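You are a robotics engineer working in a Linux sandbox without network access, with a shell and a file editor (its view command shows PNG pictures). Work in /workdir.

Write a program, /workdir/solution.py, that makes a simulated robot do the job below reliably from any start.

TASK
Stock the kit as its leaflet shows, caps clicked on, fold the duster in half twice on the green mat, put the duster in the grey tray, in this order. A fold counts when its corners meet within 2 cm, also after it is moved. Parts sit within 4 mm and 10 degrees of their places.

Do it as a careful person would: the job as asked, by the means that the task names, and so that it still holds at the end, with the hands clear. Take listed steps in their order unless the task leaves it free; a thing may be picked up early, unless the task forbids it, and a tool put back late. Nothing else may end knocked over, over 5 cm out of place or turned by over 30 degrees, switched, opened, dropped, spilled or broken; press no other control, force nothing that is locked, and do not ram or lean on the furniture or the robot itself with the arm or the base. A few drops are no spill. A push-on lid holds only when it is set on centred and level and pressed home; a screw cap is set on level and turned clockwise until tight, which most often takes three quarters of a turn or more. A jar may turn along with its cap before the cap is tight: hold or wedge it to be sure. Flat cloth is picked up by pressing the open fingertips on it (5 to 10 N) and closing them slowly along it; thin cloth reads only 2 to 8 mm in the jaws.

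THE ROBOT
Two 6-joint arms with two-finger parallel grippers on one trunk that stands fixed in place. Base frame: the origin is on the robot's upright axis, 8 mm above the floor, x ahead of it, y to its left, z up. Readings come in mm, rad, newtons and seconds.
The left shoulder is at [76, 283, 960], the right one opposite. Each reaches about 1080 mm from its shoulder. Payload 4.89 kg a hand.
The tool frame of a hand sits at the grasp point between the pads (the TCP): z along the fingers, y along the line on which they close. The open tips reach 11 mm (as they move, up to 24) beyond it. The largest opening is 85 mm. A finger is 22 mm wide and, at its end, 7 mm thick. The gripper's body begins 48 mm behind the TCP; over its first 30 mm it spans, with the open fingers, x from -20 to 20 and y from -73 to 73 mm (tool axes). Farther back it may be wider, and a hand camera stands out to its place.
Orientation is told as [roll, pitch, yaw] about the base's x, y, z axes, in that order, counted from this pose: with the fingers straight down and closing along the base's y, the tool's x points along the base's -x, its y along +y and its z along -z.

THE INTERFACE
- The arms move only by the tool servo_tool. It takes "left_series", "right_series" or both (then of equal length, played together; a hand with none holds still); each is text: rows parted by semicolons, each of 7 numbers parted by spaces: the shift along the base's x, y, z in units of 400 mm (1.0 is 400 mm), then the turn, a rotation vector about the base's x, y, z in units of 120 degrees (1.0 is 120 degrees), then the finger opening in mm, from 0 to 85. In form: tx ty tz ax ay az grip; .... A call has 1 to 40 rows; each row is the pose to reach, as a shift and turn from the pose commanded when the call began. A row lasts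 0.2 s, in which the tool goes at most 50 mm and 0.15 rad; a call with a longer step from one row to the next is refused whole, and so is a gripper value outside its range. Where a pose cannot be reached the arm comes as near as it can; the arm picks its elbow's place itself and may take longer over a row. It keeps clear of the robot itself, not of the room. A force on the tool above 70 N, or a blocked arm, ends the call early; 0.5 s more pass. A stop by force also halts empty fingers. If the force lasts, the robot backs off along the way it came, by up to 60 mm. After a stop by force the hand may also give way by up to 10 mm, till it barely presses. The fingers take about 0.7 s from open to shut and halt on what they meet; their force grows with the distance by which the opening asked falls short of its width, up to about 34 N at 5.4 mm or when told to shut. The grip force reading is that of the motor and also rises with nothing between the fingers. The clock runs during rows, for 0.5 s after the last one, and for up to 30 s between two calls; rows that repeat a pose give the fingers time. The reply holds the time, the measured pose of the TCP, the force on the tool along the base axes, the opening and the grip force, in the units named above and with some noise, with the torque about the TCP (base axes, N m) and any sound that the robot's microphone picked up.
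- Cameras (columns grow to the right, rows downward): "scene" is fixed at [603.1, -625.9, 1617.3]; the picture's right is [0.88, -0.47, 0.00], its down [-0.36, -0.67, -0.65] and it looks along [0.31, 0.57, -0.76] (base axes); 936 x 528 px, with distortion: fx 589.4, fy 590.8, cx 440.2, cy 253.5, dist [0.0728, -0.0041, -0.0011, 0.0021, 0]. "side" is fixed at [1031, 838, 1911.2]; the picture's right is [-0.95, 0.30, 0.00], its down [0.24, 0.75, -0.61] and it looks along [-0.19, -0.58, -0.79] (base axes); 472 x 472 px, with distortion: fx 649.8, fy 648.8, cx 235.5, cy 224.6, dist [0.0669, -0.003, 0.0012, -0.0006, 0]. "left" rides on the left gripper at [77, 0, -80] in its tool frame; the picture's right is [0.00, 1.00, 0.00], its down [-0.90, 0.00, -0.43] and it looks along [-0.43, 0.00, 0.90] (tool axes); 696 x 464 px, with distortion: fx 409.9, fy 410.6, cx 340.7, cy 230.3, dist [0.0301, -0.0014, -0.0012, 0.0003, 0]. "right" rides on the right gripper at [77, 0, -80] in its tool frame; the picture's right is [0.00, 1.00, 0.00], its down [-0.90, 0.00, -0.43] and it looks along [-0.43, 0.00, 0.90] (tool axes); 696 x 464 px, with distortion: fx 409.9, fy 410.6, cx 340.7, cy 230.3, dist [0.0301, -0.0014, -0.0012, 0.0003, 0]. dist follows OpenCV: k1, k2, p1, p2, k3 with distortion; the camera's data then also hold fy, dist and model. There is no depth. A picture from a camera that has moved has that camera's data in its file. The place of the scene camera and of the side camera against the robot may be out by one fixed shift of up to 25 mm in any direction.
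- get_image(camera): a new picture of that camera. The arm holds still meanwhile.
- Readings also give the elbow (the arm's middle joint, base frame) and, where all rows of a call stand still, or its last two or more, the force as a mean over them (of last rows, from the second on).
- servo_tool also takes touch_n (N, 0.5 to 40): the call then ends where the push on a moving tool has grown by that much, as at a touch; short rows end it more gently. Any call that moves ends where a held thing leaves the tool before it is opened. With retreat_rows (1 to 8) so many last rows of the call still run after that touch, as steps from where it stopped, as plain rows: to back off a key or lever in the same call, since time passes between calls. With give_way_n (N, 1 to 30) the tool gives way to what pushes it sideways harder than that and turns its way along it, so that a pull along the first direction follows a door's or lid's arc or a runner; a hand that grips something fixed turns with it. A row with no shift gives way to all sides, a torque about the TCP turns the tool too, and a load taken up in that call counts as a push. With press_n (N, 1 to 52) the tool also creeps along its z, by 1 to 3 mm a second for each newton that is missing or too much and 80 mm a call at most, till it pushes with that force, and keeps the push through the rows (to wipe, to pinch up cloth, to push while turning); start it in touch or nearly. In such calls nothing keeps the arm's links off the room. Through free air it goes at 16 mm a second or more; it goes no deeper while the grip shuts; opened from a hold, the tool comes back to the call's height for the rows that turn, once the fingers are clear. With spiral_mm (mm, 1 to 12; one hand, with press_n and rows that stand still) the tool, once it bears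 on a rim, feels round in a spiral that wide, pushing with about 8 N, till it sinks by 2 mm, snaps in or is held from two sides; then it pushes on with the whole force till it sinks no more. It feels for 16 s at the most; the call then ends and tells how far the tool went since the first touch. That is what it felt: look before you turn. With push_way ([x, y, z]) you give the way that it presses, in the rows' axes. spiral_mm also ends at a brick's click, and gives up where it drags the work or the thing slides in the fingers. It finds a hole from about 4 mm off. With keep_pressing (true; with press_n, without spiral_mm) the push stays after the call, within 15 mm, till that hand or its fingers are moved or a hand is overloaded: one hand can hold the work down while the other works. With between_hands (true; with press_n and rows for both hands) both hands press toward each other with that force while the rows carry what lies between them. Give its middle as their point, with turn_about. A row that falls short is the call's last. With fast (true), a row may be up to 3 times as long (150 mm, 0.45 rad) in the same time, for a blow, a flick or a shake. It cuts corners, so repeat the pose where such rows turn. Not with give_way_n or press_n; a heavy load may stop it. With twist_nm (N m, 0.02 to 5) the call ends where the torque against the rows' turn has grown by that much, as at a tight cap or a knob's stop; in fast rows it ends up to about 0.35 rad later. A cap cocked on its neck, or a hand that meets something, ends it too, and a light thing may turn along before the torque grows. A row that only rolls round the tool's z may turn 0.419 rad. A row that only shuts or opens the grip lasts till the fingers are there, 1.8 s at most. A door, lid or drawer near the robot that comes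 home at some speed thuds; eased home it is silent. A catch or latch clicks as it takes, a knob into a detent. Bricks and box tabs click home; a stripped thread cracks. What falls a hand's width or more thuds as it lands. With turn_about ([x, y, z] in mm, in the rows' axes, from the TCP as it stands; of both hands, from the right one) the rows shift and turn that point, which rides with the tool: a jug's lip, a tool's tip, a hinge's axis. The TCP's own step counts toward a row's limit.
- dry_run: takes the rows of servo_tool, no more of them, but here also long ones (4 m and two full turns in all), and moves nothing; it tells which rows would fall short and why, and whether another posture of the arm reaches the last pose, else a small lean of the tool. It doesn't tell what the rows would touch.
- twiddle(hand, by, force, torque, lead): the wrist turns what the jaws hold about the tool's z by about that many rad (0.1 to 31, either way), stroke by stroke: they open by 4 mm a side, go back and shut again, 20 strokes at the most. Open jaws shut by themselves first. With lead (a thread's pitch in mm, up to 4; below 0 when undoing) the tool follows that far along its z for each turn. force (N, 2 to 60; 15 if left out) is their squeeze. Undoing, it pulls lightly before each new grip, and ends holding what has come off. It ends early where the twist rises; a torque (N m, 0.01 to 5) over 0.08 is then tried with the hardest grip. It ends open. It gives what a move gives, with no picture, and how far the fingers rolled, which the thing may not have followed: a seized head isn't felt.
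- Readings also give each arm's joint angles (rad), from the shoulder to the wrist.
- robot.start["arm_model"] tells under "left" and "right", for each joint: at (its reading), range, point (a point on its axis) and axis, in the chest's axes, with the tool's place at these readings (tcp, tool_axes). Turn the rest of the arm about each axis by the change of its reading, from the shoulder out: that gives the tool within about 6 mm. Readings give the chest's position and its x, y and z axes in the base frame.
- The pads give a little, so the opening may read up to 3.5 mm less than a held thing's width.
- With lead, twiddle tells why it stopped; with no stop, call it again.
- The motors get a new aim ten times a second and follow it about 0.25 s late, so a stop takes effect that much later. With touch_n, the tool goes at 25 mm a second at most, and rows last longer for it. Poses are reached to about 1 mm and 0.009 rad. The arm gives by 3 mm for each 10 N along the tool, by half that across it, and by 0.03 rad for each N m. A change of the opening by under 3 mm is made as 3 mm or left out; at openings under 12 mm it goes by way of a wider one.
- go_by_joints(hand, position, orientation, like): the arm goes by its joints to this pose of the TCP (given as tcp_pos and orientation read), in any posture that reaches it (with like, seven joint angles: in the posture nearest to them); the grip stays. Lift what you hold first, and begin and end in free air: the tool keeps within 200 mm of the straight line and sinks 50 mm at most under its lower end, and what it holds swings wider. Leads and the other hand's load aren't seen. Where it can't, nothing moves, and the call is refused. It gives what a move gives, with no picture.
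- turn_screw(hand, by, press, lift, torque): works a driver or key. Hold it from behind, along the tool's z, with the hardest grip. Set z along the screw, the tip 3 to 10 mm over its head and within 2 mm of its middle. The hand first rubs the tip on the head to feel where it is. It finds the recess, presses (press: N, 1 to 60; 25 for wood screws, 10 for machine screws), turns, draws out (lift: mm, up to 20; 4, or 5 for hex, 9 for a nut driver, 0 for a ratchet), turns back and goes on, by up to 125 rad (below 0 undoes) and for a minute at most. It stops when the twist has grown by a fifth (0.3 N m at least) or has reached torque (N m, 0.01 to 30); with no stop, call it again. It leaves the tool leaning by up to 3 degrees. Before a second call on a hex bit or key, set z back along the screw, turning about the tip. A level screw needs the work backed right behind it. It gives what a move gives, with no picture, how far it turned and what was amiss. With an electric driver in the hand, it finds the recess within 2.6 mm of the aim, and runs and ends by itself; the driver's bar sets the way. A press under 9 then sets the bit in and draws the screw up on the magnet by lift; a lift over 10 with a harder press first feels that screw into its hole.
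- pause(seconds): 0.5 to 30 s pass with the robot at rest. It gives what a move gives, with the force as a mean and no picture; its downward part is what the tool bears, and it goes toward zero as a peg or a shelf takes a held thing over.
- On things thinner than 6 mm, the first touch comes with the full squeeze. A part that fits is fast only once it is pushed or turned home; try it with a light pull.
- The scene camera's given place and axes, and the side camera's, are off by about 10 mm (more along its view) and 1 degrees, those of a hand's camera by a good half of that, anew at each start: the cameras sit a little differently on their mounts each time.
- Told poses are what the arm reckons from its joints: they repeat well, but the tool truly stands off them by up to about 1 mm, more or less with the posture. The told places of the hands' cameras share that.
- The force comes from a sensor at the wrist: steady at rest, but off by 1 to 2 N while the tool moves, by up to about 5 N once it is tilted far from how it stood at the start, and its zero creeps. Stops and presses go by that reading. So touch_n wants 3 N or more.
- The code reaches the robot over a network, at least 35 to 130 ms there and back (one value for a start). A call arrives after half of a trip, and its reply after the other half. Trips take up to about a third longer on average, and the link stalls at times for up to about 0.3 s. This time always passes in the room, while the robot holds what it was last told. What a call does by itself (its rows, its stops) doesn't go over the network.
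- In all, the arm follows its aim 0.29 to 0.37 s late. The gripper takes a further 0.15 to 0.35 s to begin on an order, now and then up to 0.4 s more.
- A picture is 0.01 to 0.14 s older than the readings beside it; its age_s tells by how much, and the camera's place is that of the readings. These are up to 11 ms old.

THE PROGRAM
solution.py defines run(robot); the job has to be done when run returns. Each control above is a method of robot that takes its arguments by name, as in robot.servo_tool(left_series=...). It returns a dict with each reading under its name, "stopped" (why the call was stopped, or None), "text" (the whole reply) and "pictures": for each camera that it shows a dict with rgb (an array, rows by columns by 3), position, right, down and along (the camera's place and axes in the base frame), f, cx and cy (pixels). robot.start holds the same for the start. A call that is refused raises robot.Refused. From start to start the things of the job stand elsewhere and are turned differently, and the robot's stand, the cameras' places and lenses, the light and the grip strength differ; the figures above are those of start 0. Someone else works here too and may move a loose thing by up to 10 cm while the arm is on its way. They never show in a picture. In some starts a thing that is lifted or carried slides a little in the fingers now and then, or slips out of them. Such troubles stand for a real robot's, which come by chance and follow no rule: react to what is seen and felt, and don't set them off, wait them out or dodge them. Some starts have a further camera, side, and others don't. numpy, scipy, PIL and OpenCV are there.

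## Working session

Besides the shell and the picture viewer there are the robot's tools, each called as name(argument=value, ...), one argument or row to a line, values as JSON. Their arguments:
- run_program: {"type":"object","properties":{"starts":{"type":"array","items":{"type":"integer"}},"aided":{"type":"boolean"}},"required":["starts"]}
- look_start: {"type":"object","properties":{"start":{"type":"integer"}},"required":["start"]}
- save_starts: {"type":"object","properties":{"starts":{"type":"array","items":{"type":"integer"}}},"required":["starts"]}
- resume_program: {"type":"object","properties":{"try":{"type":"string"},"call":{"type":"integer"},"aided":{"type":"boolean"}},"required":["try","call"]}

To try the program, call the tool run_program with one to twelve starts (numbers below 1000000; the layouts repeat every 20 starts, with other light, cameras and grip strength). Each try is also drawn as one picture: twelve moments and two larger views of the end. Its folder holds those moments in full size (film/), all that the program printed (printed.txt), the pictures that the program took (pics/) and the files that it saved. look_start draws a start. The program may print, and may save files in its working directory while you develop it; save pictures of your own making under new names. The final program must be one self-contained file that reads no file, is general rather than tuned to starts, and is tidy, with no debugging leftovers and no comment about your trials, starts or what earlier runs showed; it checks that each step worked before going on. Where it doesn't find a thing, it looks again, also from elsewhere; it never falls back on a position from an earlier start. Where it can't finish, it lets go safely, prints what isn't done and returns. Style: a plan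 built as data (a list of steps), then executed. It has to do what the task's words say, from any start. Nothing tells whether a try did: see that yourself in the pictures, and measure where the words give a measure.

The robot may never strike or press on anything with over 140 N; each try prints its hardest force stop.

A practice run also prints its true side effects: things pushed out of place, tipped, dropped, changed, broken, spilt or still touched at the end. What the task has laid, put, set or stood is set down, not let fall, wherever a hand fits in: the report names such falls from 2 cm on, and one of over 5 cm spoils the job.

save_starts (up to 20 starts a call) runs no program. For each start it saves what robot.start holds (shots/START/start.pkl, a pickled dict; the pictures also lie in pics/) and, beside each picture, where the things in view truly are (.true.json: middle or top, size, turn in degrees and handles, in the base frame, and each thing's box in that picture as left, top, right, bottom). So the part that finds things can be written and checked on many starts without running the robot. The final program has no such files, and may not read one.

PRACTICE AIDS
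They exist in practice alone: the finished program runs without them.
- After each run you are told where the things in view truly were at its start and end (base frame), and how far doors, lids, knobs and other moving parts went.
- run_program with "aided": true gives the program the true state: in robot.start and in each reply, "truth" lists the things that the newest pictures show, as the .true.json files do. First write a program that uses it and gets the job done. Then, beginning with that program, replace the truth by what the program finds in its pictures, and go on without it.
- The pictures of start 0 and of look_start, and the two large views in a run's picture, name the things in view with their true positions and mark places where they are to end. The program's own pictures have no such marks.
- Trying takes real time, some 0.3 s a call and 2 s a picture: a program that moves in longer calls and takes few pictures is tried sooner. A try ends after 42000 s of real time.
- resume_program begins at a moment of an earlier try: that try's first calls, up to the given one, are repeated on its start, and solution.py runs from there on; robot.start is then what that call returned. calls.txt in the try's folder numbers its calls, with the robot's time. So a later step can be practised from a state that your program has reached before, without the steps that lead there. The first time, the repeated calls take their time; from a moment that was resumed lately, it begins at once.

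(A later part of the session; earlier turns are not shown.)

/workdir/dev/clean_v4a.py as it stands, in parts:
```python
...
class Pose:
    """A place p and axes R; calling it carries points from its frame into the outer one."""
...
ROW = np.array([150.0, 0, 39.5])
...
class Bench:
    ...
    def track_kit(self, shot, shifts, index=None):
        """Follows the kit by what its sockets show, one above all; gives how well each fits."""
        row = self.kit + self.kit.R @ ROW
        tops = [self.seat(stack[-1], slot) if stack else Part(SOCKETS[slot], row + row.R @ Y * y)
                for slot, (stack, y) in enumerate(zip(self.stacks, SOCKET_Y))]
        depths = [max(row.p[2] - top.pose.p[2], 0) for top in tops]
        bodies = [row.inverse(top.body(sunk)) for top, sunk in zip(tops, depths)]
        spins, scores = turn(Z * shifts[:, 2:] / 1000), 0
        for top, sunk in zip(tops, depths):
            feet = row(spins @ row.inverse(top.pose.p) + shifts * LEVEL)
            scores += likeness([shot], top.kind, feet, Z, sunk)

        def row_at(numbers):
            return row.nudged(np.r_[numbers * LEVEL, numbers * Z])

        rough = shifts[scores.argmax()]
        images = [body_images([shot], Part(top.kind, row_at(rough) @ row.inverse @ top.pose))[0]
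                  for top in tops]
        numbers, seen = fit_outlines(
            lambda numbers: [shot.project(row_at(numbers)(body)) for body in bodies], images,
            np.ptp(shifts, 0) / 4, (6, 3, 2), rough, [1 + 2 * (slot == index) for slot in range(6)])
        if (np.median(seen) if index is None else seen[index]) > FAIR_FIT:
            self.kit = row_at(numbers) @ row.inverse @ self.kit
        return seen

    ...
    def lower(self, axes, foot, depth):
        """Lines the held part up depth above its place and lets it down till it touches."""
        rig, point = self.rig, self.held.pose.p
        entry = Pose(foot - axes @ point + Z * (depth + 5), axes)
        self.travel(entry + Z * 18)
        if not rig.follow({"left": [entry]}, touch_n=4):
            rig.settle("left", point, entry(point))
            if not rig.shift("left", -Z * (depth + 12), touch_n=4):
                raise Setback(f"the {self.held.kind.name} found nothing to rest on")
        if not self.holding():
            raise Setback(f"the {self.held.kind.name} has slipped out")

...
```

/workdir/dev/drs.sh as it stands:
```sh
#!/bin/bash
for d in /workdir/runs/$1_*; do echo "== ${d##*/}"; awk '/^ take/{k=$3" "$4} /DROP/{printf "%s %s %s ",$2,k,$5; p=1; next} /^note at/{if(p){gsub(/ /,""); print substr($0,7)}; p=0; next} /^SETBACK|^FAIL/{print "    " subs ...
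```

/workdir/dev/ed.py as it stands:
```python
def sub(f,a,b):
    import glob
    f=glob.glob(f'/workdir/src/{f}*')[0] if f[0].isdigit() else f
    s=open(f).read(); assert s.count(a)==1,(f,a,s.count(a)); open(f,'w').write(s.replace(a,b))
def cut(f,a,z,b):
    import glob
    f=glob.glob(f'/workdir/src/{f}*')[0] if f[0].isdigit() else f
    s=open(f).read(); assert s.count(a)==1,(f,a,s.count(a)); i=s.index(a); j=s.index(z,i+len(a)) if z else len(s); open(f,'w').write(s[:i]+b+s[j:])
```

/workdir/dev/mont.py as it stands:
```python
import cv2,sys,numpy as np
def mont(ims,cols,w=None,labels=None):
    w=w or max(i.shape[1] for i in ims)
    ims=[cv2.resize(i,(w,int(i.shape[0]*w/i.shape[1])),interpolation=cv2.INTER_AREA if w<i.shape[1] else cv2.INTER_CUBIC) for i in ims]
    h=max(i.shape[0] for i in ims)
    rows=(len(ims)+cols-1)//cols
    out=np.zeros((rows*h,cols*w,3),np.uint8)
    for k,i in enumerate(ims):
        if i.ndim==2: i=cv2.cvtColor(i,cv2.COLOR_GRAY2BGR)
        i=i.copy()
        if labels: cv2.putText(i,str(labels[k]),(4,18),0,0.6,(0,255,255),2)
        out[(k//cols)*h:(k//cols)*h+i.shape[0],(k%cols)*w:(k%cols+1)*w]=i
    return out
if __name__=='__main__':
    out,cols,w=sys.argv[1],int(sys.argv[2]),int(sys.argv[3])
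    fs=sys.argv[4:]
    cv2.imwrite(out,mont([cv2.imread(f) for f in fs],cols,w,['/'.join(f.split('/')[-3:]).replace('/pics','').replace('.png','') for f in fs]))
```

run_program(
  starts=[7004,7006,7007,7009,7011,7014,7016,7018],
  aided=true,
)

```text
start 7004: the program ran to its end; ended at 597 s after 394 calls; force stops 0; side effects: none; picture: runs/108_start7004/film.png
truly, at the start (base frame, mm): contact cleaner bottle middle [626.0, 589.0, 780.0], turned -76.0 degrees; screen cleaner bottle middle [403.0, 317.0, 780.0], turned 67.0 degrees; swab tube middle [437.0, 425.0, 780.0], turned -132.0 degrees; soft brush middle [539.0, 464.0, 798.0], turned -72.0 degrees; brass brush middle [596.0, 483.0, 798.0], turned -72.0 degrees; contact pen middle [653.0, 502.0, 795.0], turned -72.0 degrees; bottle cap middle [523.0, 596.0, 749.0], turned 77.0 degrees; bottle cap middle [838.0, 622.0, 749.0], turned 82.0 degrees; bottle cap middle [386.0, 500.0, 749.0], turned 22.0 degrees; pen cap middle [485.0, 540.0, 749.0], turned -31.0 degrees; duster middle [730.0, -69.0, 743.0], its own corners [[509.0, 4.0, 742.0], [649.0, -292.0, 742.0], [946.0, -138.0, 742.0], [816.0, 134.0, 742.0]], 96% lying open; green mat top [727.0, -81.0, 741.0], turned -77.0 degrees; grey tray top [582.0, 255.0, 744.0], turned -77.0 degrees; small microphone middle [509.0, 664.0, 755.0], turned -75.0 degrees; small microphone middle [400.0, 638.0, 755.0], turned -80.0 degrees; tall battery pack middle [510.0, 787.0, 802.0], turned -77.0 degrees
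truly, at the end (base frame, mm): contact cleaner bottle middle [707.0, 380.0, 788.0], turned -94.0 degrees; screen cleaner bottle middle [717.0, 336.0, 788.0], turned 1.0 degrees; swab tube middle [727.0, 295.0, 788.0], turned 137.0 degrees; soft brush middle [734.0, 261.0, 800.0], turned -150.0 degrees; brass brush middle [742.0, 230.0, 800.0], turned -137.0 degrees; contact pen middle [750.0, 194.0, 797.0], turned -150.0 degrees; bottle cap middle [707.0, 380.0, 825.0], turned 5.0 degrees; bottle cap middle [717.0, 336.0, 825.0], turned 39.0 degrees; bottle cap middle [727.0, 295.0, 825.0], turned -69.0 degrees; pen cap middle [750.0, 194.0, 839.0], turned -134.0 degrees; duster middle [730.0, -69.0, 743.0], its own corners [[509.0, 4.0, 742.0], [649.0, -292.0, 742.0], [946.0, -138.0, 742.0], [816.0, 134.0, 742.0]], 96% lying open; green mat top [727.0, -81.0, 741.0], turned -77.0 degrees; grey tray top [582.0, 255.0, 744.0], turned -77.0 degrees; small microphone middle [400.0, 638.0, 755.0], turned -80.0 degrees; small microphone middle [509.0, 664.0, 755.0], turned -75.0 degrees; brush holder middle [596.0, 483.0, 754.0], turned -72.0 degrees

start 7006: the program ran to its end; ended at 1076 s after 677 calls; force stops 0; side effects: none; picture: runs/108_start7006/film.png
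truly, at the start (base frame, mm): contact cleaner bottle middle [486.0, 418.0, 779.0], turned -43.0 degrees; screen cleaner bottle middle [600.0, 381.0, 779.0], turned -76.0 degrees; swab tube middle [594.0, 468.0, 779.0], turned -179.0 degrees; soft brush middle [688.0, 391.0, 797.0], turned -73.0 degrees; brass brush middle [746.0, 409.0, 797.0], turned -73.0 degrees; contact pen middle [803.0, 426.0, 794.0], turned -73.0 degrees; bottle cap middle [674.0, 492.0, 748.0], turned 137.0 degrees; bottle cap middle [507.0, 471.0, 748.0], turned -166.0 degrees; bottle cap middle [501.0, 352.0, 748.0], turned -113.0 degrees; pen cap middle [771.0, 532.0, 748.0], turned -152.0 degrees; duster middle [679.0, -145.0, 741.0], its own corners [[480.0, -22.0, 741.0], [548.0, -343.0, 740.0], [873.0, -261.0, 740.0], [809.0, 33.0, 740.0]], 96% lying open; green mat top [676.0, -158.0, 739.0], turned -87.0 degrees; grey tray top [592.0, 198.0, 743.0], turned -87.0 degrees; small microphone middle [593.0, 614.0, 754.0], turned -85.0 degrees; small microphone middle [704.0, 620.0, 754.0], turned -83.0 degrees; small microphone middle [481.0, 608.0, 754.0], turned -90.0 degrees
truly, at the end (base frame, mm): contact cleaner bottle middle [717.0, 428.0, 787.0], turned -47.0 degrees; screen cleaner bottle middle [732.0, 384.0, 787.0], turned 99.0 degrees; swab tube middle [745.0, 344.0, 787.0], turned 24.0 degrees; soft brush middle [757.0, 313.0, 799.0], turned -144.0 degrees; brass brush middle [578.0, 278.0, 750.0], turned 107.0 degrees; contact pen middle [779.0, 248.0, 796.0], turned 94.0 degrees; bottle cap middle [717.0, 428.0, 824.0], turned 93.0 degrees; bottle cap middle [732.0, 384.0, 824.0], turned 130.0 degrees; bottle cap middle [745.0, 344.0, 824.0], turned 144.0 degrees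; pen cap middle [782.0, 538.0, 748.0], turned 94.0 degrees; duster middle [679.0, -145.0, 741.0], its own corners [[480.0, -22.0, 741.0], [548.0, -343.0, 740.0], [873.0, -261.0, 740.0], [809.0, 33.0, 740.0]], 96% lying open; green mat top [676.0, -158.0, 739.0], turned -87.0 degrees; grey tray top [605.0, 290.0, 743.0], turned -71.0 degrees; small microphone middle [481.0, 608.0, 754.0], turned -90.0 degrees; spare battery pack middle [459.0, 727.0, 782.0], turned -87.0 degrees; spare battery pack middle [511.0, 730.0, 782.0], turned -87.0 degrees

start 7007: the program ran to its end; ended at 837 s after 551 calls; force stops 0; side effects: none; picture: runs/108_start7007/film.png
truly, at the start (base frame, mm): contact cleaner bottle middle [684.0, 343.0, 775.0], turned -180.0 degrees; screen cleaner bottle middle [878.0, 428.0, 775.0], turned -48.0 degrees; swab tube middle [793.0, 368.0, 775.0], turned 138.0 degrees; soft brush middle [706.0, 282.0, 793.0], turned -99.0 degrees; brass brush middle [765.0, 272.0, 793.0], turned -99.0 degrees; contact pen middle [824.0, 263.0, 790.0], turned -99.0 degrees; bottle cap middle [630.0, 353.0, 744.0], turned 55.0 degrees; bottle cap middle [723.0, 391.0, 744.0], turned -125.0 degrees; bottle cap middle [550.0, 418.0, 744.0], turned -56.0 degrees; pen cap middle [858.0, 322.0, 744.0], turned -59.0 degrees; duster middle [606.0, -241.0, 737.0], its own corners [[437.0, -81.0, 737.0], [438.0, -408.0, 736.0], [773.0, -395.0, 736.0], [770.0, -93.0, 736.0]], 97% lying open; green mat top [604.0, -227.0, 735.0], turned -99.0 degrees; grey tray top [598.0, 138.0, 739.0], turned -99.0 degrees; brush holder middle [765.0, 272.0, 749.0], turned -99.0 degrees; small microphone middle [687.0, 545.0, 749.0], turned -97.0 degrees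; small microphone middle [577.0, 563.0, 749.0], turned -102.0 degrees
truly, at the end (base frame, mm): contact cleaner bottle middle [761.0, 206.0, 783.0], turned -55.0 degrees; screen cleaner bottle middle [754.0, 162.0, 783.0], turned -140.0 degrees; swab tube middle [747.0, 121.0, 783.0], turned 36.0 degrees; soft brush middle [741.0, 86.0, 795.0], turned 176.0 degrees; brass brush middle [737.0, 54.0, 795.0], turned -176.0 degrees; contact pen middle [730.0, 19.0, 792.0], turned 123.0 degrees; bottle cap middle [761.0, 206.0, 820.0], turned 85.0 degrees; bottle cap middle [754.0, 162.0, 820.0], turned 170.0 degrees; bottle cap middle [747.0, 121.0, 820.0], turned 71.0 degrees; pen cap middle [730.0, 19.0, 833.0], turned -121.0 degrees; duster middle [606.0, -241.0, 737.0], its own corners [[437.0, -81.0, 737.0], [438.0, -408.0, 736.0], [773.0, -395.0, 736.0], [770.0, -93.0, 736.0]], 97% lying open; green mat top [604.0, -227.0, 735.0], turned -99.0 degrees; grey tray top [598.0, 138.0, 739.0], turned -99.0 degrees; small microphone middle [577.0, 563.0, 749.0], turned -102.0 degrees; spare battery pack middle [581.0, 683.0, 778.0], turned -99.0 degrees; spare battery pack middle [633.0, 675.0, 778.0], turned -99.0 degrees

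start 7009: the program ran to its end; ended at 916 s after 592 calls; force stops 0; side effects: none; picture: runs/108_start7009/film.png
truly, at the start (base frame, mm): contact cleaner bottle middle [551.0, 515.0, 772.0], turned -86.0 degrees; screen cleaner bottle middle [501.0, 499.0, 772.0], turned 10.0 degrees; swab tube middle [519.0, 392.0, 772.0], turned -78.0 degrees; soft brush middle [656.0, 417.0, 790.0], turned -82.0 degrees; brass brush middle [716.0, 425.0, 790.0], turned -82.0 degrees; contact pen middle [775.0, 434.0, 787.0], turned -82.0 degrees; bottle cap middle [563.0, 398.0, 741.0], turned 105.0 degrees; bottle cap middle [408.0, 427.0, 741.0], turned -106.0 degrees; bottle cap middle [701.0, 535.0, 741.0], turned 58.0 degrees; pen cap middle [391.0, 488.0, 741.0], turned 22.0 degrees; duster middle [684.0, -113.0, 735.0], its own corners [[473.0, -15.0, 734.0], [578.0, -325.0, 734.0], [891.0, -205.0, 734.0], [792.0, 80.0, 734.0]], 96% lying open; green mat top [690.0, -104.0, 733.0], turned -83.0 degrees; grey tray top [583.0, 246.0, 736.0], turned -83.0 degrees; small microphone middle [445.0, 648.0, 747.0], turned -86.0 degrees; small microphone middle [556.0, 661.0, 747.0], turned -81.0 degrees; spare battery pack middle [416.0, 765.0, 775.0], turned -83.0 degrees
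truly, at the end (base frame, mm): contact cleaner bottle middle [721.0, 357.0, 780.0], turned -146.0 degrees; screen cleaner bottle middle [726.0, 311.0, 780.0], turned -104.0 degrees; swab tube middle [731.0, 270.0, 780.0], turned -168.0 degrees; soft brush middle [736.0, 235.0, 792.0], turned -160.0 degrees; brass brush middle [739.0, 204.0, 792.0], turned -148.0 degrees; contact pen middle [743.0, 168.0, 789.0], turned -15.0 degrees; bottle cap middle [721.0, 357.0, 817.0], turned 11.0 degrees; bottle cap middle [726.0, 311.0, 817.0], turned 175.0 degrees; bottle cap middle [697.0, 325.0, 781.0], turned -10.0 degrees; pen cap middle [743.0, 168.0, 831.0], turned -115.0 degrees; duster middle [684.0, -113.0, 735.0], its own corners [[473.0, -15.0, 734.0], [578.0, -325.0, 734.0], [891.0, -205.0, 734.0], [792.0, 80.0, 734.0]], 96% lying open; green mat top [690.0, -104.0, 733.0], turned -83.0 degrees; grey tray top [583.0, 246.0, 736.0], turned -83.0 degrees; small microphone middle [445.0, 648.0, 747.0], turned -86.0 degrees; small microphone middle [556.0, 661.0, 747.0], turned -81.0 degrees; spare battery pack middle [416.0, 765.0, 775.0], turned -83.0 degrees

start 7011: the program ran to its end; ended at 829 s after 554 calls; force stops 0; side effects: none; picture: runs/108_start7011/film.png
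truly, at the start (base frame, mm): contact cleaner bottle middle [669.0, 621.0, 778.0], turned -77.0 degrees; screen cleaner bottle middle [433.0, 568.0, 778.0], turned 1.0 degrees; swab tube middle [505.0, 443.0, 778.0], turned -102.0 degrees; soft brush middle [621.0, 439.0, 796.0], turned -58.0 degrees; brass brush middle [672.0, 471.0, 796.0], turned -58.0 degrees; contact pen middle [723.0, 503.0, 793.0], turned -58.0 degrees; bottle cap middle [434.0, 512.0, 747.0], turned -92.0 degrees; bottle cap middle [534.0, 544.0, 747.0], turned -16.0 degrees; bottle cap middle [609.0, 572.0, 747.0], turned 38.0 degrees; pen cap middle [611.0, 626.0, 747.0], turned 29.0 degrees; duster middle [755.0, -78.0, 740.0], its own corners [[537.0, 3.0, 740.0], [666.0, -298.0, 739.0], [969.0, -154.0, 739.0], [848.0, 122.0, 739.0]], 97% lying open; green mat top [756.0, -78.0, 738.0], turned -77.0 degrees; grey tray top [611.0, 258.0, 742.0], turned -77.0 degrees; small microphone middle [429.0, 642.0, 753.0], turned -80.0 degrees; small microphone middle [538.0, 667.0, 753.0], turned -75.0 degrees; brush holder middle [672.0, 471.0, 752.0], turned -58.0 degrees
truly, at the end (base frame, mm): contact cleaner bottle middle [735.0, 384.0, 786.0], turned -91.0 degrees; screen cleaner bottle middle [746.0, 339.0, 786.0], turned -101.0 degrees; swab tube middle [755.0, 298.0, 786.0], turned 32.0 degrees; soft brush middle [762.0, 265.0, 798.0], turned 178.0 degrees; brass brush middle [771.0, 233.0, 798.0], turned -121.0 degrees; contact pen middle [779.0, 198.0, 795.0], turned -137.0 degrees; bottle cap middle [746.0, 339.0, 823.0], turned 177.0 degrees; bottle cap middle [755.0, 298.0, 823.0], turned -43.0 degrees; bottle cap middle [735.0, 384.0, 823.0], turned -49.0 degrees; pen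 cap middle [779.0, 198.0, 836.0], turned -124.0 degrees; duster middle [755.0, -78.0, 740.0], its own corners [[537.0, 3.0, 740.0], [666.0, -298.0, 739.0], [969.0, -154.0, 739.0], [848.0, 122.0, 739.0]], 97% lying open; grey tray top [611.0, 258.0, 742.0], turned -77.0 degrees; small microphone middle [429.0, 642.0, 753.0], turned -80.0 degrees; small microphone middle [538.0, 667.0, 753.0], turned -75.0 degrees; tall battery pack middle [538.0, 790.0, 800.0], turned -77.0 degrees; brush holder middle [672.0, 471.0, 752.0], turned -58.0 degrees

start 7014: the program ran to its end; ended at 1609 s after 1024 calls; force stops 0; side effects: none; picture: runs/108_start7014/film.png
truly, at the start (base frame, mm): contact cleaner bottle middle [538.0, 260.0, 778.0], turned 92.0 degrees; screen cleaner bottle middle [615.0, 291.0, 778.0], turned -157.0 degrees; swab tube middle [932.0, 198.0, 778.0], turned -75.0 degrees; soft brush middle [700.0, 261.0, 796.0], turned -134.0 degrees; brass brush middle [744.0, 220.0, 796.0], turned -134.0 degrees; contact pen middle [787.0, 179.0, 793.0], turned -134.0 degrees; bottle cap middle [859.0, 192.0, 747.0], turned -73.0 degrees; bottle cap middle [627.0, 356.0, 747.0], turned -21.0 degrees; bottle cap middle [497.0, 128.0, 747.0], turned 77.0 degrees; pen cap middle [739.0, 336.0, 747.0], turned -98.0 degrees; duster middle [607.0, -305.0, 740.0], its own corners [[459.0, -125.0, 740.0], [419.0, -450.0, 739.0], [753.0, -479.0, 739.0], [788.0, -179.0, 739.0]], 96% lying open; green mat top [599.0, -330.0, 738.0], turned -105.0 degrees; grey tray top [628.0, 35.0, 742.0], turned -105.0 degrees; brush holder middle [744.0, 220.0, 752.0], turned -134.0 degrees; small microphone middle [646.0, 459.0, 753.0], turned -108.0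 degrees; cleaning kit middle [659.0, 27.0, 758.0], turned -105.0 degrees
truly, at the end (base frame, mm): contact cleaner bottle middle [794.0, 86.0, 786.0], turned 81.0 degrees; screen cleaner bottle middle [783.0, 41.0, 786.0], turned 54.0 degrees; swab tube middle [772.0, 1.0, 786.0], turned -171.0 degrees; soft brush middle [763.0, -32.0, 798.0], turned 136.0 degrees; brass brush middle [754.0, -63.0, 798.0], turned 116.0 degrees; contact pen middle [744.0, -98.0, 795.0], turned 25.0 degrees; bottle cap middle [772.0, 1.0, 823.0], turned 142.0 degrees; bottle cap middle [794.0, 86.0, 823.0], turned -85.0 degrees; bottle cap middle [783.0, 41.0, 823.0], turned 23.0 degrees; pen cap middle [744.0, -98.0, 837.0], turned 66.0 degrees; duster middle [607.0, -305.0, 740.0], its own corners [[459.0, -125.0, 740.0], [419.0, -450.0, 739.0], [753.0, -479.0, 739.0], [788.0, -179.0, 739.0]], 96% lying open; green mat top [599.0, -330.0, 738.0], turned -105.0 degrees; grey tray top [625.0, 35.0, 742.0], turned -105.0 degrees; small microphone middle [646.0, 459.0, 753.0], turned -108.0 degrees; tall battery pack middle [813.0, 539.0, 800.0], turned -105.0 degrees; small microphone middle [754.0, 431.0, 753.0], turned -103.0 degrees

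start 7016: the program ran to its end; ended at 1171 s after 793 calls; force stops 0; side effects: clean cap1 on the floor; picture: runs/108_start7016/film.png
truly, at the start (base frame, mm): contact cleaner bottle middle [683.0, 311.0, 783.0], turned -150.0 degrees; screen cleaner bottle middle [835.0, 400.0, 783.0], turned 3.0 degrees; swab tube middle [979.0, 285.0, 783.0], turned 10.0 degrees; soft brush middle [781.0, 259.0, 801.0], turned -94.0 degrees; brass brush middle [840.0, 255.0, 801.0], turned -94.0 degrees; contact pen middle [900.0, 251.0, 798.0], turned -94.0 degrees; bottle cap middle [718.0, 427.0, 752.0], turned -1.0 degrees; bottle cap middle [713.0, 383.0, 752.0], turned 153.0 degrees; bottle cap middle [619.0, 307.0, 752.0], turned -80.0 degrees; pen cap middle [809.0, 332.0, 752.0], turned -10.0 degrees; duster middle [706.0, -277.0, 745.0], its own corners [[535.0, -119.0, 745.0], [540.0, -446.0, 744.0], [875.0, -428.0, 744.0], [868.0, -127.0, 744.0]], 97% lying open; green mat top [707.0, -277.0, 743.0], turned -99.0 degrees; grey tray top [700.0, 89.0, 747.0], turned -99.0 degrees; small microphone middle [677.0, 513.0, 758.0], turned -102.0 degrees; brush holder middle [840.0, 255.0, 757.0], turned -94.0 degrees; small microphone middle [788.0, 496.0, 758.0], turned -97.0 degrees
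truly, at the end (base frame, mm): contact cleaner bottle middle [863.0, 158.0, 791.0], turned 134.0 degrees; screen cleaner bottle middle [855.0, 113.0, 791.0], turned 59.0 degrees; swab tube middle [848.0, 71.0, 791.0], turned 177.0 degrees; soft brush middle [843.0, 37.0, 803.0], turned -14.0 degrees; brass brush middle [838.0, 6.0, 803.0], turned 176.0 degrees; contact pen middle [833.0, -30.0, 800.0], turned -19.0 degrees; bottle cap middle [863.0, 158.0, 828.0], turned -125.0 degrees; bottle cap middle [21.0, 368.0, 19.0], turned -154.0 degrees; bottle cap middle [855.0, 113.0, 828.0], turned -145.0 degrees; pen cap middle [833.0, -30.0, 842.0], turned -120.0 degrees; duster middle [706.0, -277.0, 745.0], its own corners [[535.0, -119.0, 745.0], [540.0, -446.0, 744.0], [875.0, -428.0, 744.0], [868.0, -127.0, 744.0]], 97% lying open; green mat top [707.0, -277.0, 743.0], turned -99.0 degrees; grey tray top [700.0, 89.0, 747.0], turned -99.0 degrees; spare battery pack middle [681.0, 634.0, 786.0], turned -99.0 degrees; small microphone middle [677.0, 513.0, 758.0], turned -102.0 degrees; spare battery pack middle [733.0, 626.0, 786.0], turned -99.0 degrees

start 7018: the program ran to its end; ended at 909 s after 557 calls; force stops 0; side effects: none; picture: runs/108_start7018/film.png
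truly, at the start (base frame, mm): contact cleaner bottle middle [480.0, 579.0, 769.0], turned 156.0 degrees; screen cleaner bottle middle [450.0, 515.0, 769.0], turned 2.0 degrees; swab tube middle [609.0, 620.0, 769.0], turned -115.0 degrees; soft brush middle [535.0, 520.0, 787.0], turned -93.0 degrees; brass brush middle [595.0, 517.0, 787.0], turned -93.0 degrees; contact pen middle [655.0, 514.0, 784.0], turned -93.0 degrees; bottle cap middle [356.0, 443.0, 738.0], turned 29.0 degrees; bottle cap middle [484.0, 642.0, 738.0], turned -59.0 degrees; bottle cap middle [719.0, 585.0, 738.0], turned 129.0 degrees; pen cap middle [746.0, 482.0, 738.0], turned 56.0 degrees; duster middle [649.0, -12.0, 731.0], its own corners [[436.0, 83.0, 731.0], [546.0, -226.0, 730.0], [858.0, -101.0, 730.0], [755.0, 182.0, 730.0]], 96% lying open; green mat top [645.0, -25.0, 729.0], turned -81.0 degrees; grey tray top [522.0, 319.0, 733.0], turned -81.0 degrees; small microphone middle [365.0, 714.0, 744.0], turned -84.0 degrees; small microphone middle [476.0, 732.0, 744.0], turned -79.0 degrees; brush holder middle [595.0, 517.0, 743.0], turned -93.0 degrees
truly, at the end (base frame, mm): contact cleaner bottle middle [654.0, 436.0, 777.0], turned 173.0 degrees; screen cleaner bottle middle [661.0, 391.0, 777.0], turned 50.0 degrees; swab tube middle [669.0, 350.0, 777.0], turned 137.0 degrees; soft brush middle [674.0, 316.0, 789.0], turned 144.0 degrees; brass brush middle [680.0, 284.0, 789.0], turned 117.0 degrees; contact pen middle [685.0, 248.0, 786.0], turned 178.0 degrees; bottle cap middle [669.0, 350.0, 814.0], turned -31.0 degrees; bottle cap middle [654.0, 436.0, 814.0], turned -51.0 degrees; bottle cap middle [661.0, 391.0, 814.0], turned 177.0 degrees; pen cap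 middle [685.0, 248.0, 828.0], turned -63.0 degrees; duster middle [649.0, -12.0, 731.0], its own corners [[436.0, 83.0, 731.0], [546.0, -226.0, 730.0], [858.0, -101.0, 730.0], [755.0, 182.0, 730.0]], 96% lying open; green mat top [645.0, -25.0, 729.0], turned -81.0 degrees; grey tray top [522.0, 319.0, 733.0], turned -81.0 degrees; brush holder middle [596.0, 517.0, 743.0], turned -92.0 degrees; small microphone middle [476.0, 732.0, 744.0], turned -79.0 degrees; small microphone middle [365.0, 714.0, 744.0], turned -84.0 degrees
```

```bash
cd /workdir/dev; ./drs.sh 108
```

```text
== 108_start7004
120 bottle cap 1/14 [([20,345,9],0),([334,300,9],0),([-134,284,9],0)]
314 pen cap 11/17 [([73,-41,13],90)]
== 108_start7006
74 teal bottle 8/13 [([37,44,21],90)]
129 swab tube 14/16 [([54,10,17],90)]
224 bottle cap 2/22 [([149,94,86],0),([-70,278,10],0),([-73,152,10],0)]
292 bottle cap 1/24 [([149,94,86],0),([150,49,86],0),([-143,188,12],90)]
382 yellow brush 2/16 [([155,259,24],110)]
    SETBACK 434 the yellow brush is not in its place
    SETBACK 488 the yellow brush found nothing to rest on
    SETBACK 532 the yellow brush found nothing to rest on
    FAILED 540 fit the yellow brush at socket 5
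552 pen price 11/16 [([142,-109,49],90)]
    SETBACK 648 the pen cap does not go into its place
    SETBACK 658 the kit is not to be seen
    SETBACK 665 the kit is not to be seen
    SETBACK 672 the kit is not to be seen
    FAILED 673 fit the pen cap at socket 6
== 108_start7007
54 white bottle 3/10 [([39,231,17],90)]
    SETBACK 88 the left hand was held up: stopped in row 5 (left hand): the held thi
143 teal bottle 1/18 [([229,328,41],0)]
291 bottle cap 13/16 [([150,93,86],0),([151,48,86],0),([102,44,15],90)]
420 pen price 5/18 [([223,47,9],90)]
== 108_start7009
73 teal bottle 5/15 [([8,178,40],0)]
153 bottle cap 12/13 [([-20,150,9],0),([-153,199,9],0),([127,64,49],0)]
    SETBACK 273 no bottle cap is to be seen
    SETBACK 325 no bottle cap is to be seen
    SETBACK 377 no bottle cap is to be seen
    SETBACK 429 no bottle cap is to be seen
    FAILED 430 fit the bottle cap at socket 3
484 pen price 8/18 [([248,-46,9],90)]
== 108_start7011
54 white bottle 1/11 [([139,340,41],0)]
129 swab tube 2/15 [([-136,265,13],90)]
    SETBACK 160 the swab tube is not in the jaws
241 bottle cap 9/13 [([-122,306,10],0),([73,141,11],90),([71,306,10],0)]
390 red brush 7/12 [([90,38,57],0)]
445 yellow brush 13/14 [([108,193,59],0)]
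== 108_start7014
71 teal bottle 12/14 [([96,45,44],0)]
154 bottle cap 9/11 [([-95,76,15],90),([-82,311,9],0),([-150,58,9],0)]
388 yellow brush 6/13 [([90,83,56],0)]
442 pen price 18/19 [([88,-30,13],90)]
534 pen cap 13/22 [([100,84,13],89)]
    SETBACK 697 the pen cap cannot be fetched
    SETBACK 859 the pen cap cannot be fetched
== 108_start7016
54 white bottle 3/11 [([-7,264,16],90)]
135 teal bottle 15/17 [([53,-8,20],90)]
193 swab tube 2/19 [([261,193,12],90)]
280 bottle cap 3/19 [([-36,327,9],0),([-32,293,9],0),([-114,204,9],0)]
356 bottle cap 2/14 [([150,94,85],0),([-715,164,-724],90),([-115,201,9],0)]
    SETBACK 444 no bottle cap is to be seen
    SETBACK 496 no bottle cap is to be seen
    SETBACK 548 no bottle cap is to be seen
    SETBACK 600 no bottle cap is to be seen
    FAILED 601 fit the bottle cap at socket 3
610 red brush 5/13 [([82,30,11],90)]
== 108_start7018
203 red brush 8/15 [([86,57,57],0)]
257 yellow brush 4/16 [([142,130,8],90)]
    SETBACK 312 the hand met something on its way to the yellow brush
    SETBACK 388 the hand met something on its way to the yellow brush
```

```bash
cd /workdir/dev; sed -n '/^SETBACK 382/,$p' ../runs/108_start7006/log.txt | cut -c1-220; cat tr.py | head -20
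```

```text
SETBACK 382 DROP row 2/16
  track 387 None [1.   1.   0.95 0.75 0.96 1.  ] [-0.03 -0.65 -0.51] 0.1  
survey 405 3 yellow brush [  9.   -1.  -14.2] tilt 110/85 yaw 66.0/115
note at [([155, 259, 24], 110)]
 take 414 yellow brush price 8.7 lean 0.78 0.79 [  0.3  -3.1 -15.4] tilt 110/89 yaw 61.0/102 13.5 17.4
  track 417 4 [0.   0.   0.   0.8  0.53 0.54] [ 0.89  1.19 -0.51] 0.1  held [ 6.7 14.2 -3. ] tilt 20/0 yaw -97.0/-104
  lower 420 27.3 [ 6.3 14.5 -4.2] tilt 21/1 yaw -97.0/53
     ! 422 the left tool went since the first touch: [-3.2, -4.3, -8.2]
     ! 423 the left tool went since the first touch: [-1.8, 0.6, -8.4]
     ! 423 stopped in row 6 (left hand): it sank and bears again, or is held from two sides; the commanded pose is now th
  track 428 4 [0.62 0.7  0.86 0.82 0.   0.39] [ 0.89  1.19 -0.51] 0.1 [ 5.9 23.5 12.5] tilt 90/0 yaw -28.0/0 
  track 431 4 [0.7  0.57 0.33 0.81 0.06 0.55] [ 0.89  1.19 -0.51] 0.1 [ 5.9 23.5 12.5] tilt 90/0 yaw -28.0/0 
  track 434 None [1.   1.   0.99 0.8  0.02 0.39] [-0.06 -0.33 -0.51] -0.0  
SETBACK 434 the yellow brush is not in its place
  track 438 None [1.   1.   0.96 0.83 0.59 0.4 ] [ 0.22 -0.56 -0.51] 0.1  
survey 456 3 
note at [([144, -81, 48], 90)]
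 take 465 yellow brush price 1.0 lean 0.01 0.0 [-0.1 -1.2 -0.3] tilt 90/90 yaw -28.0/63 13.5 20.5
  lower 468 -0.9 [ 0.7 -0.1 -1.1] tilt 90/90 yaw 90.0/180
 take 479 yellow brush price 8.0 lean 0.79 0.79 [ 7.4 -0.5 -0.4] tilt 90/89 yaw 90.0/-180 13.5 20.2
  track 482 4 [0.   0.   0.73 0.82 0.94 0.96] [-0.2  -0.23 -0.51] -0.0  held [-0.6  0.  -6.9] tilt 1/0
SETBACK 488 the yellow brush found nothing to rest on
  lower 494 1.2 [ 6.9 -0.1 -0.4] tilt 90/89 yaw 90.0/-180
  track 499 None [1.   1.   0.96 0.75 1.   1.  ] [ 0.15 -0.87 -0.5 ] 0.1  
survey 517 3 
note at [([-30, 0, 11], 90)]
 take 526 yellow brush price 8.0 lean 0.79 0.79 [ 7.2 -0.3 -1.3] tilt 90/89 yaw 91.0/-179 13.5 20.1
  track 529 4 [0.   0.   0.71 0.77 1.   0.89] [-0.41 -0.24 -0.46] -0.0  held [-0.6  1.1 -6.9] tilt 1/1
SETBACK 532 the yellow brush found nothing to rest on
  lower 538 0.7 [ 6.9 -0.3 -0.9] tilt 90/90 yaw 90.0/-179
FAILED 540 fit the yellow brush at socket 5
 take 549 pen price 0.2 lean 0.0 0.0 [-0.2  0.1 -0.6] tilt 0/0 18.0 20.3
SETBACK 552 DROP row 11/16
  track 557 None [1.   1.   0.91 0.78 0.68 0.23] [ 0.34 -0.57 -0.37] 0.1  
survey 575 3 pen [ 2.2 19.6 -1.9] tilt 90/91 yaw -3.0/87
note at [([142, -109, 49], 90)]
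 take 587 pen price 8.0 lean 0.78 0.79 [ 0.2  0.7 -1.9] tilt 90/89 yaw -3.0/-93 17.2 20.9
  track 590 5 [0.52 0.46 0.38 0.48 0.   0.55] [ 0.35 -0.44 -0.08] 0.1  held [ 1.1 -0.5 -1.2] tilt 1/1
  lower 595 28.6 [ 1.5  0.5 -1.6] tilt 0/0
  track 601 5 [0.1  0.12 0.1  0.29 0.5  0.76] [ 3.63 -1.24  0.78] -0.0 [ 2.1  0.1 -1.1] tilt 0/15 
  bore 607 0.98 [ 1.5  0.1 -0.1] tilt 90/91 yaw -152.0/29
 take 613 pen cap price 7.7 lean 0.72 0.79 [-0.7 -0.7  0. ] tilt 90/88 yaw 156.0/-151 18.0 24.1
  track 616 5 [0.   0.   0.15 0.51 0.16 0.81] [ 6.01 -4.16  3.25] -0.0 [-0.1 -0.2 -2.2] tilt 0/25 held [-0.3  0.4  0.7] tilt 2/0
  lower 621 15.7 [0.1 0.3 0.3] tilt 1/0
     ! 623 the left tool went since the first touch: [4.4, -0.4, -8.5]
     ! 623 stopped in row 6 (left hand): it sank and bears again, or is held from two sides; the commanded pose is now th
     ! 624 the left tool went since the first touch: [-7.3, 4.3, 0.1]
  track 628 5 [0.   0.26 0.   0.09 0.04 0.41] [ 19.65 -12.46   9.73] -0.1 [-1.5 -0.9 -5. ] tilt 0/42 held [-0.1  0.5  0.6] tilt 1/0
  lower 632 23.2 [-0.3  0.2  1.1] tilt 1/0
     ! 634 the left tool went since the first touch: [3.5, 4.5, -8.2]
     ! 634 stopped in row 6 (left hand): it sank and bears again, or is held from two sides; the commanded pose is now th
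     ! 635 the left tool went since the first touch: [-0.3, 0.3, -1.8]
  track 639 5 [0.   0.01 0.   0.   0.07 0.26] [ 18.65 -12.46   9.73] -0.1 [-0.5 -0.9 -5. ] tilt 0/42 held [-0.3  0.9  5.2] tilt 2/0
  track 642 5 [0.   0.01 0.   0.1  0.26 0.37] [ 51.32 -14.94  22.93] -0.7 [ -0.6  14.8 -10.9] tilt 0/66 held [-0.1  0.6  5.4] tilt 2/0
  lower 644 47.8 [0.1 3.5 4.2] tilt 31/1 yaw -65.0/123
     ! 646 the left tool went since the first touch: [4.1, -1.0, -4.1]
     ! 647 the left tool went since the first touch: [0.2, -9.3, -11.1]
     ! 647 stopped in row 6 (left hand): it sank and bears again, or is held from two sides; the commanded pose is now th
SETBACK 648 the pen cap does not go into its place
  lower 650 26.9 [-3.4 -2.4 -3.7] tilt 119/89 yaw 169.0/-151
  track 655 None [0. 0. 0. 0. 0. 0.] [  39.32 -106.94   22.93] -16.7  
  track 658 None [0.   0.   0.   0.   0.36 0.23] [  39.32 -106.94   22.93] -16.7  
SETBACK 658 the kit is not to be seen
  track 662 None [0. 0. 0. 0. 0. 0.] [  39.32 -106.94   22.93] -16.7  
  track 665 None [0.   0.   0.   0.   0.36 0.37] [  39.32 -106.94   22.93] -16.7  
SETBACK 665 the kit is not to be seen
  track 669 None [0. 0. 0. 0. 0. 0.] [  39.32 -106.94   22.93] -16.7  
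  track 672 None [0.   0.   0.   0.   0.42 0.23] [  39.32 -106.94   22.93] -16.7  
SETBACK 672 the kit is not to be seen
FAILED 673 fit the pen cap at socket 6
note 676 Not done: fit the pen cap at socket 6.
"""tr.py RUN:START:a-b : tips and true corners in the mat frame"""
import sys; from replay import *
S=load('/workdir/solution.py')
def frame(rec):
    m=[t for r in rec for t in r[2].get('truth') or [] if t['name']=='green mat'][0]
    return S.Pose(np.array(m['top']),S.turn(S.Z*np.radians((m['yaw']+45)%90-45)))
def tips(r,h,M):
    R=S.Rotation.from_euler('xyz',r[h+'_orientation']).as_matrix()@S.DOWN
    return M.inverse(np.array(r[h+'_tcp_pos'])+R[:,2]*S.tip_reach(r[h+'_gripper_width']))
f=lambda v:','.join(f'{x:.0f}' for x in v)
if __name__=='__main__':
  for job in sys.argv[1:]:
    rec=pickle.load(open(rundir(job)+'/rec.pkl','rb')); print(job); M=frame(rec)
    for rng in job.split(':')[2].split(','):
      a,b=(list(map(int,rng.split('-')))*2)[:2]
      for n in range(a,min(b+1,len(rec))):
        name,kw,r=rec[n]
        if name=='get_image' or (name=='pause' and kw['seconds']<1) or kw.get('touch_n'): continue
        t=[t for t in r.get('truth') or [] if t['name']=='duster']
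        print(n,name[0],*(f"{h[0]} {f(tips(r,h,M))} w{r[h+'_gripper_width']}" for h in ('left','right') if h+'_series' in kw),'|',*([f(c) for c in M.inverse(t[0]['own_corners'])] if t else ''))
```

```bash
cd /workdir/dev; rm -f /tmp/m.png; OWN=1 timeout 550 python3 replay.py 108:7006:473,476,523 2>&1 | tail -12 | cut -c1-200; cat > u7.py <<'EOF'
from ed import *
sub('60','self.kit = row_at(numbers) @ row.inverse @ self.kit','self.kit = row_at(numbers) @ Pose(-ROW, np.eye(3))')
sub('60','-Z * (depth + 12), touch_n=4','-Z * (depth + 20), touch_n=4')
EOF
python3 u7.py; grep -n "inverse" ../src/*.py | grep "@"
```

```text
473 (array([-0.33, -0.66, -0.09, -1.8 , -4.12,  9.78]), array([1.]))
473 (array([-0.44, -0.66, -0.13, -0.7 , -8.6 , -1.18]), array([0.99]))
473 (array([ 3.59, -1.08, -0.  , -0.  ,  0.  ,  0.  ]), array([0.4]))
473 (array([ 1.63, -1.65, -0.  , -0.  ,  0.  , -0.  ]), array([0.41]))
473 (array([ 0.05, -0.01, -0.12, -1.89, -1.2 ,  0.08]), array([1.]))
473 (array([-0.1 , -0.01, -0.12, -2.55, -7.96,  0.35]), array([0.99]))
476 (array([ 7.1 ,  0.45,  0.19, -0.16, 21.44,  4.11]), array([1.]))
523 (array([ 6.63,  0.36,  0.31,  1.42, 20.6 ,  1.56]), array([0.98]))
end 524
../src/10_arm.py:97:        self.mount = {hand: self.pose(hand).inverse @ Shot(robot.start["pictures"][hand]).pose
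../src/10_arm.py:188:        return within_reach(hand, camera @ self.mount[hand].inverse, target)
../src/60_bench.py:117:            feet = row(spins @ row.inverse(top.pose.p) + shifts * LEVEL)
../src/60_bench.py:124:        images = [body_images([shot], Part(top.kind, row_at(rough) @ row.inverse @ top.pose))[0]
../src/60_bench.py:179:        take = seen.pose @ part.pose.inverse @ grasp.take
../src/60_bench.py:186:        self.held = Part(part.kind, self.taken_at.inverse @ take @ grasp.hold)
../src/60_bench.py:200:            self.held.pose = hand.inverse @ part.pose
```

View /tmp/m.png

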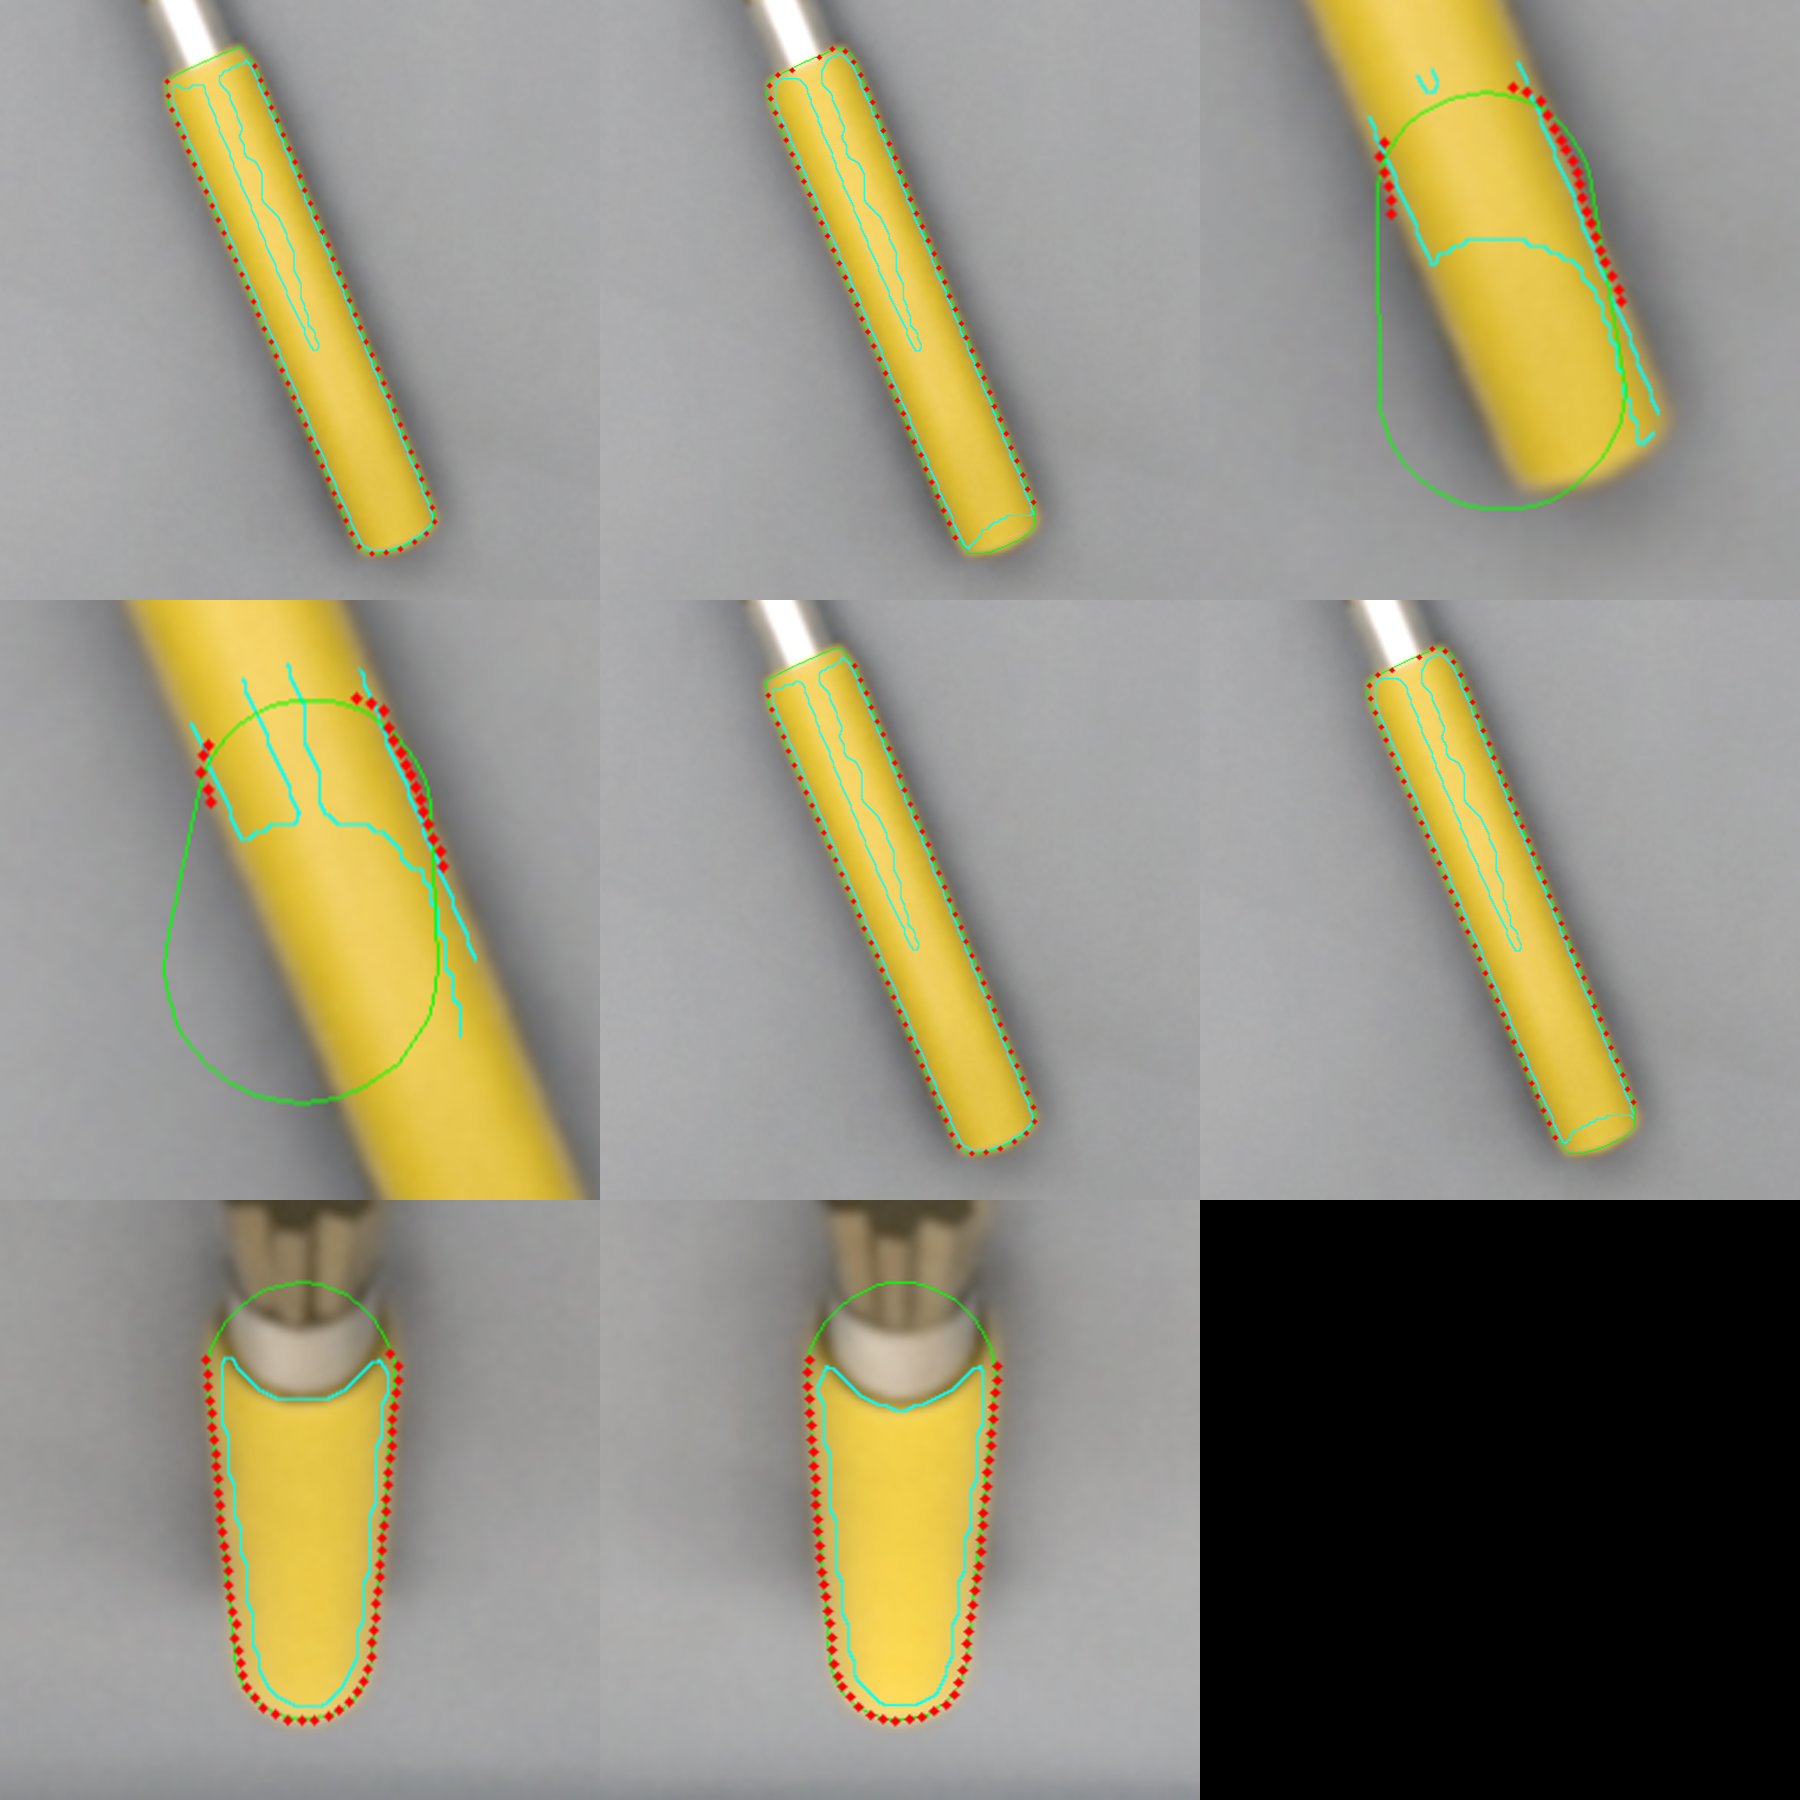

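```bash
cd /workdir/dev; timeout 560 python3 ov.py 108:7006 2>&1 | tail -3 | cut -c1-200; ls /tmp/bs | grep 108_
```

```text
108_7006_152.pkl
108_7006_247.pkl
108_7006_315.pkl
108_7006_405.pkl
108_7006_42.pkl
108_7006_456.pkl
108_7006_517.pkl
108_7006_575.pkl
108_7006_97.pkl
```

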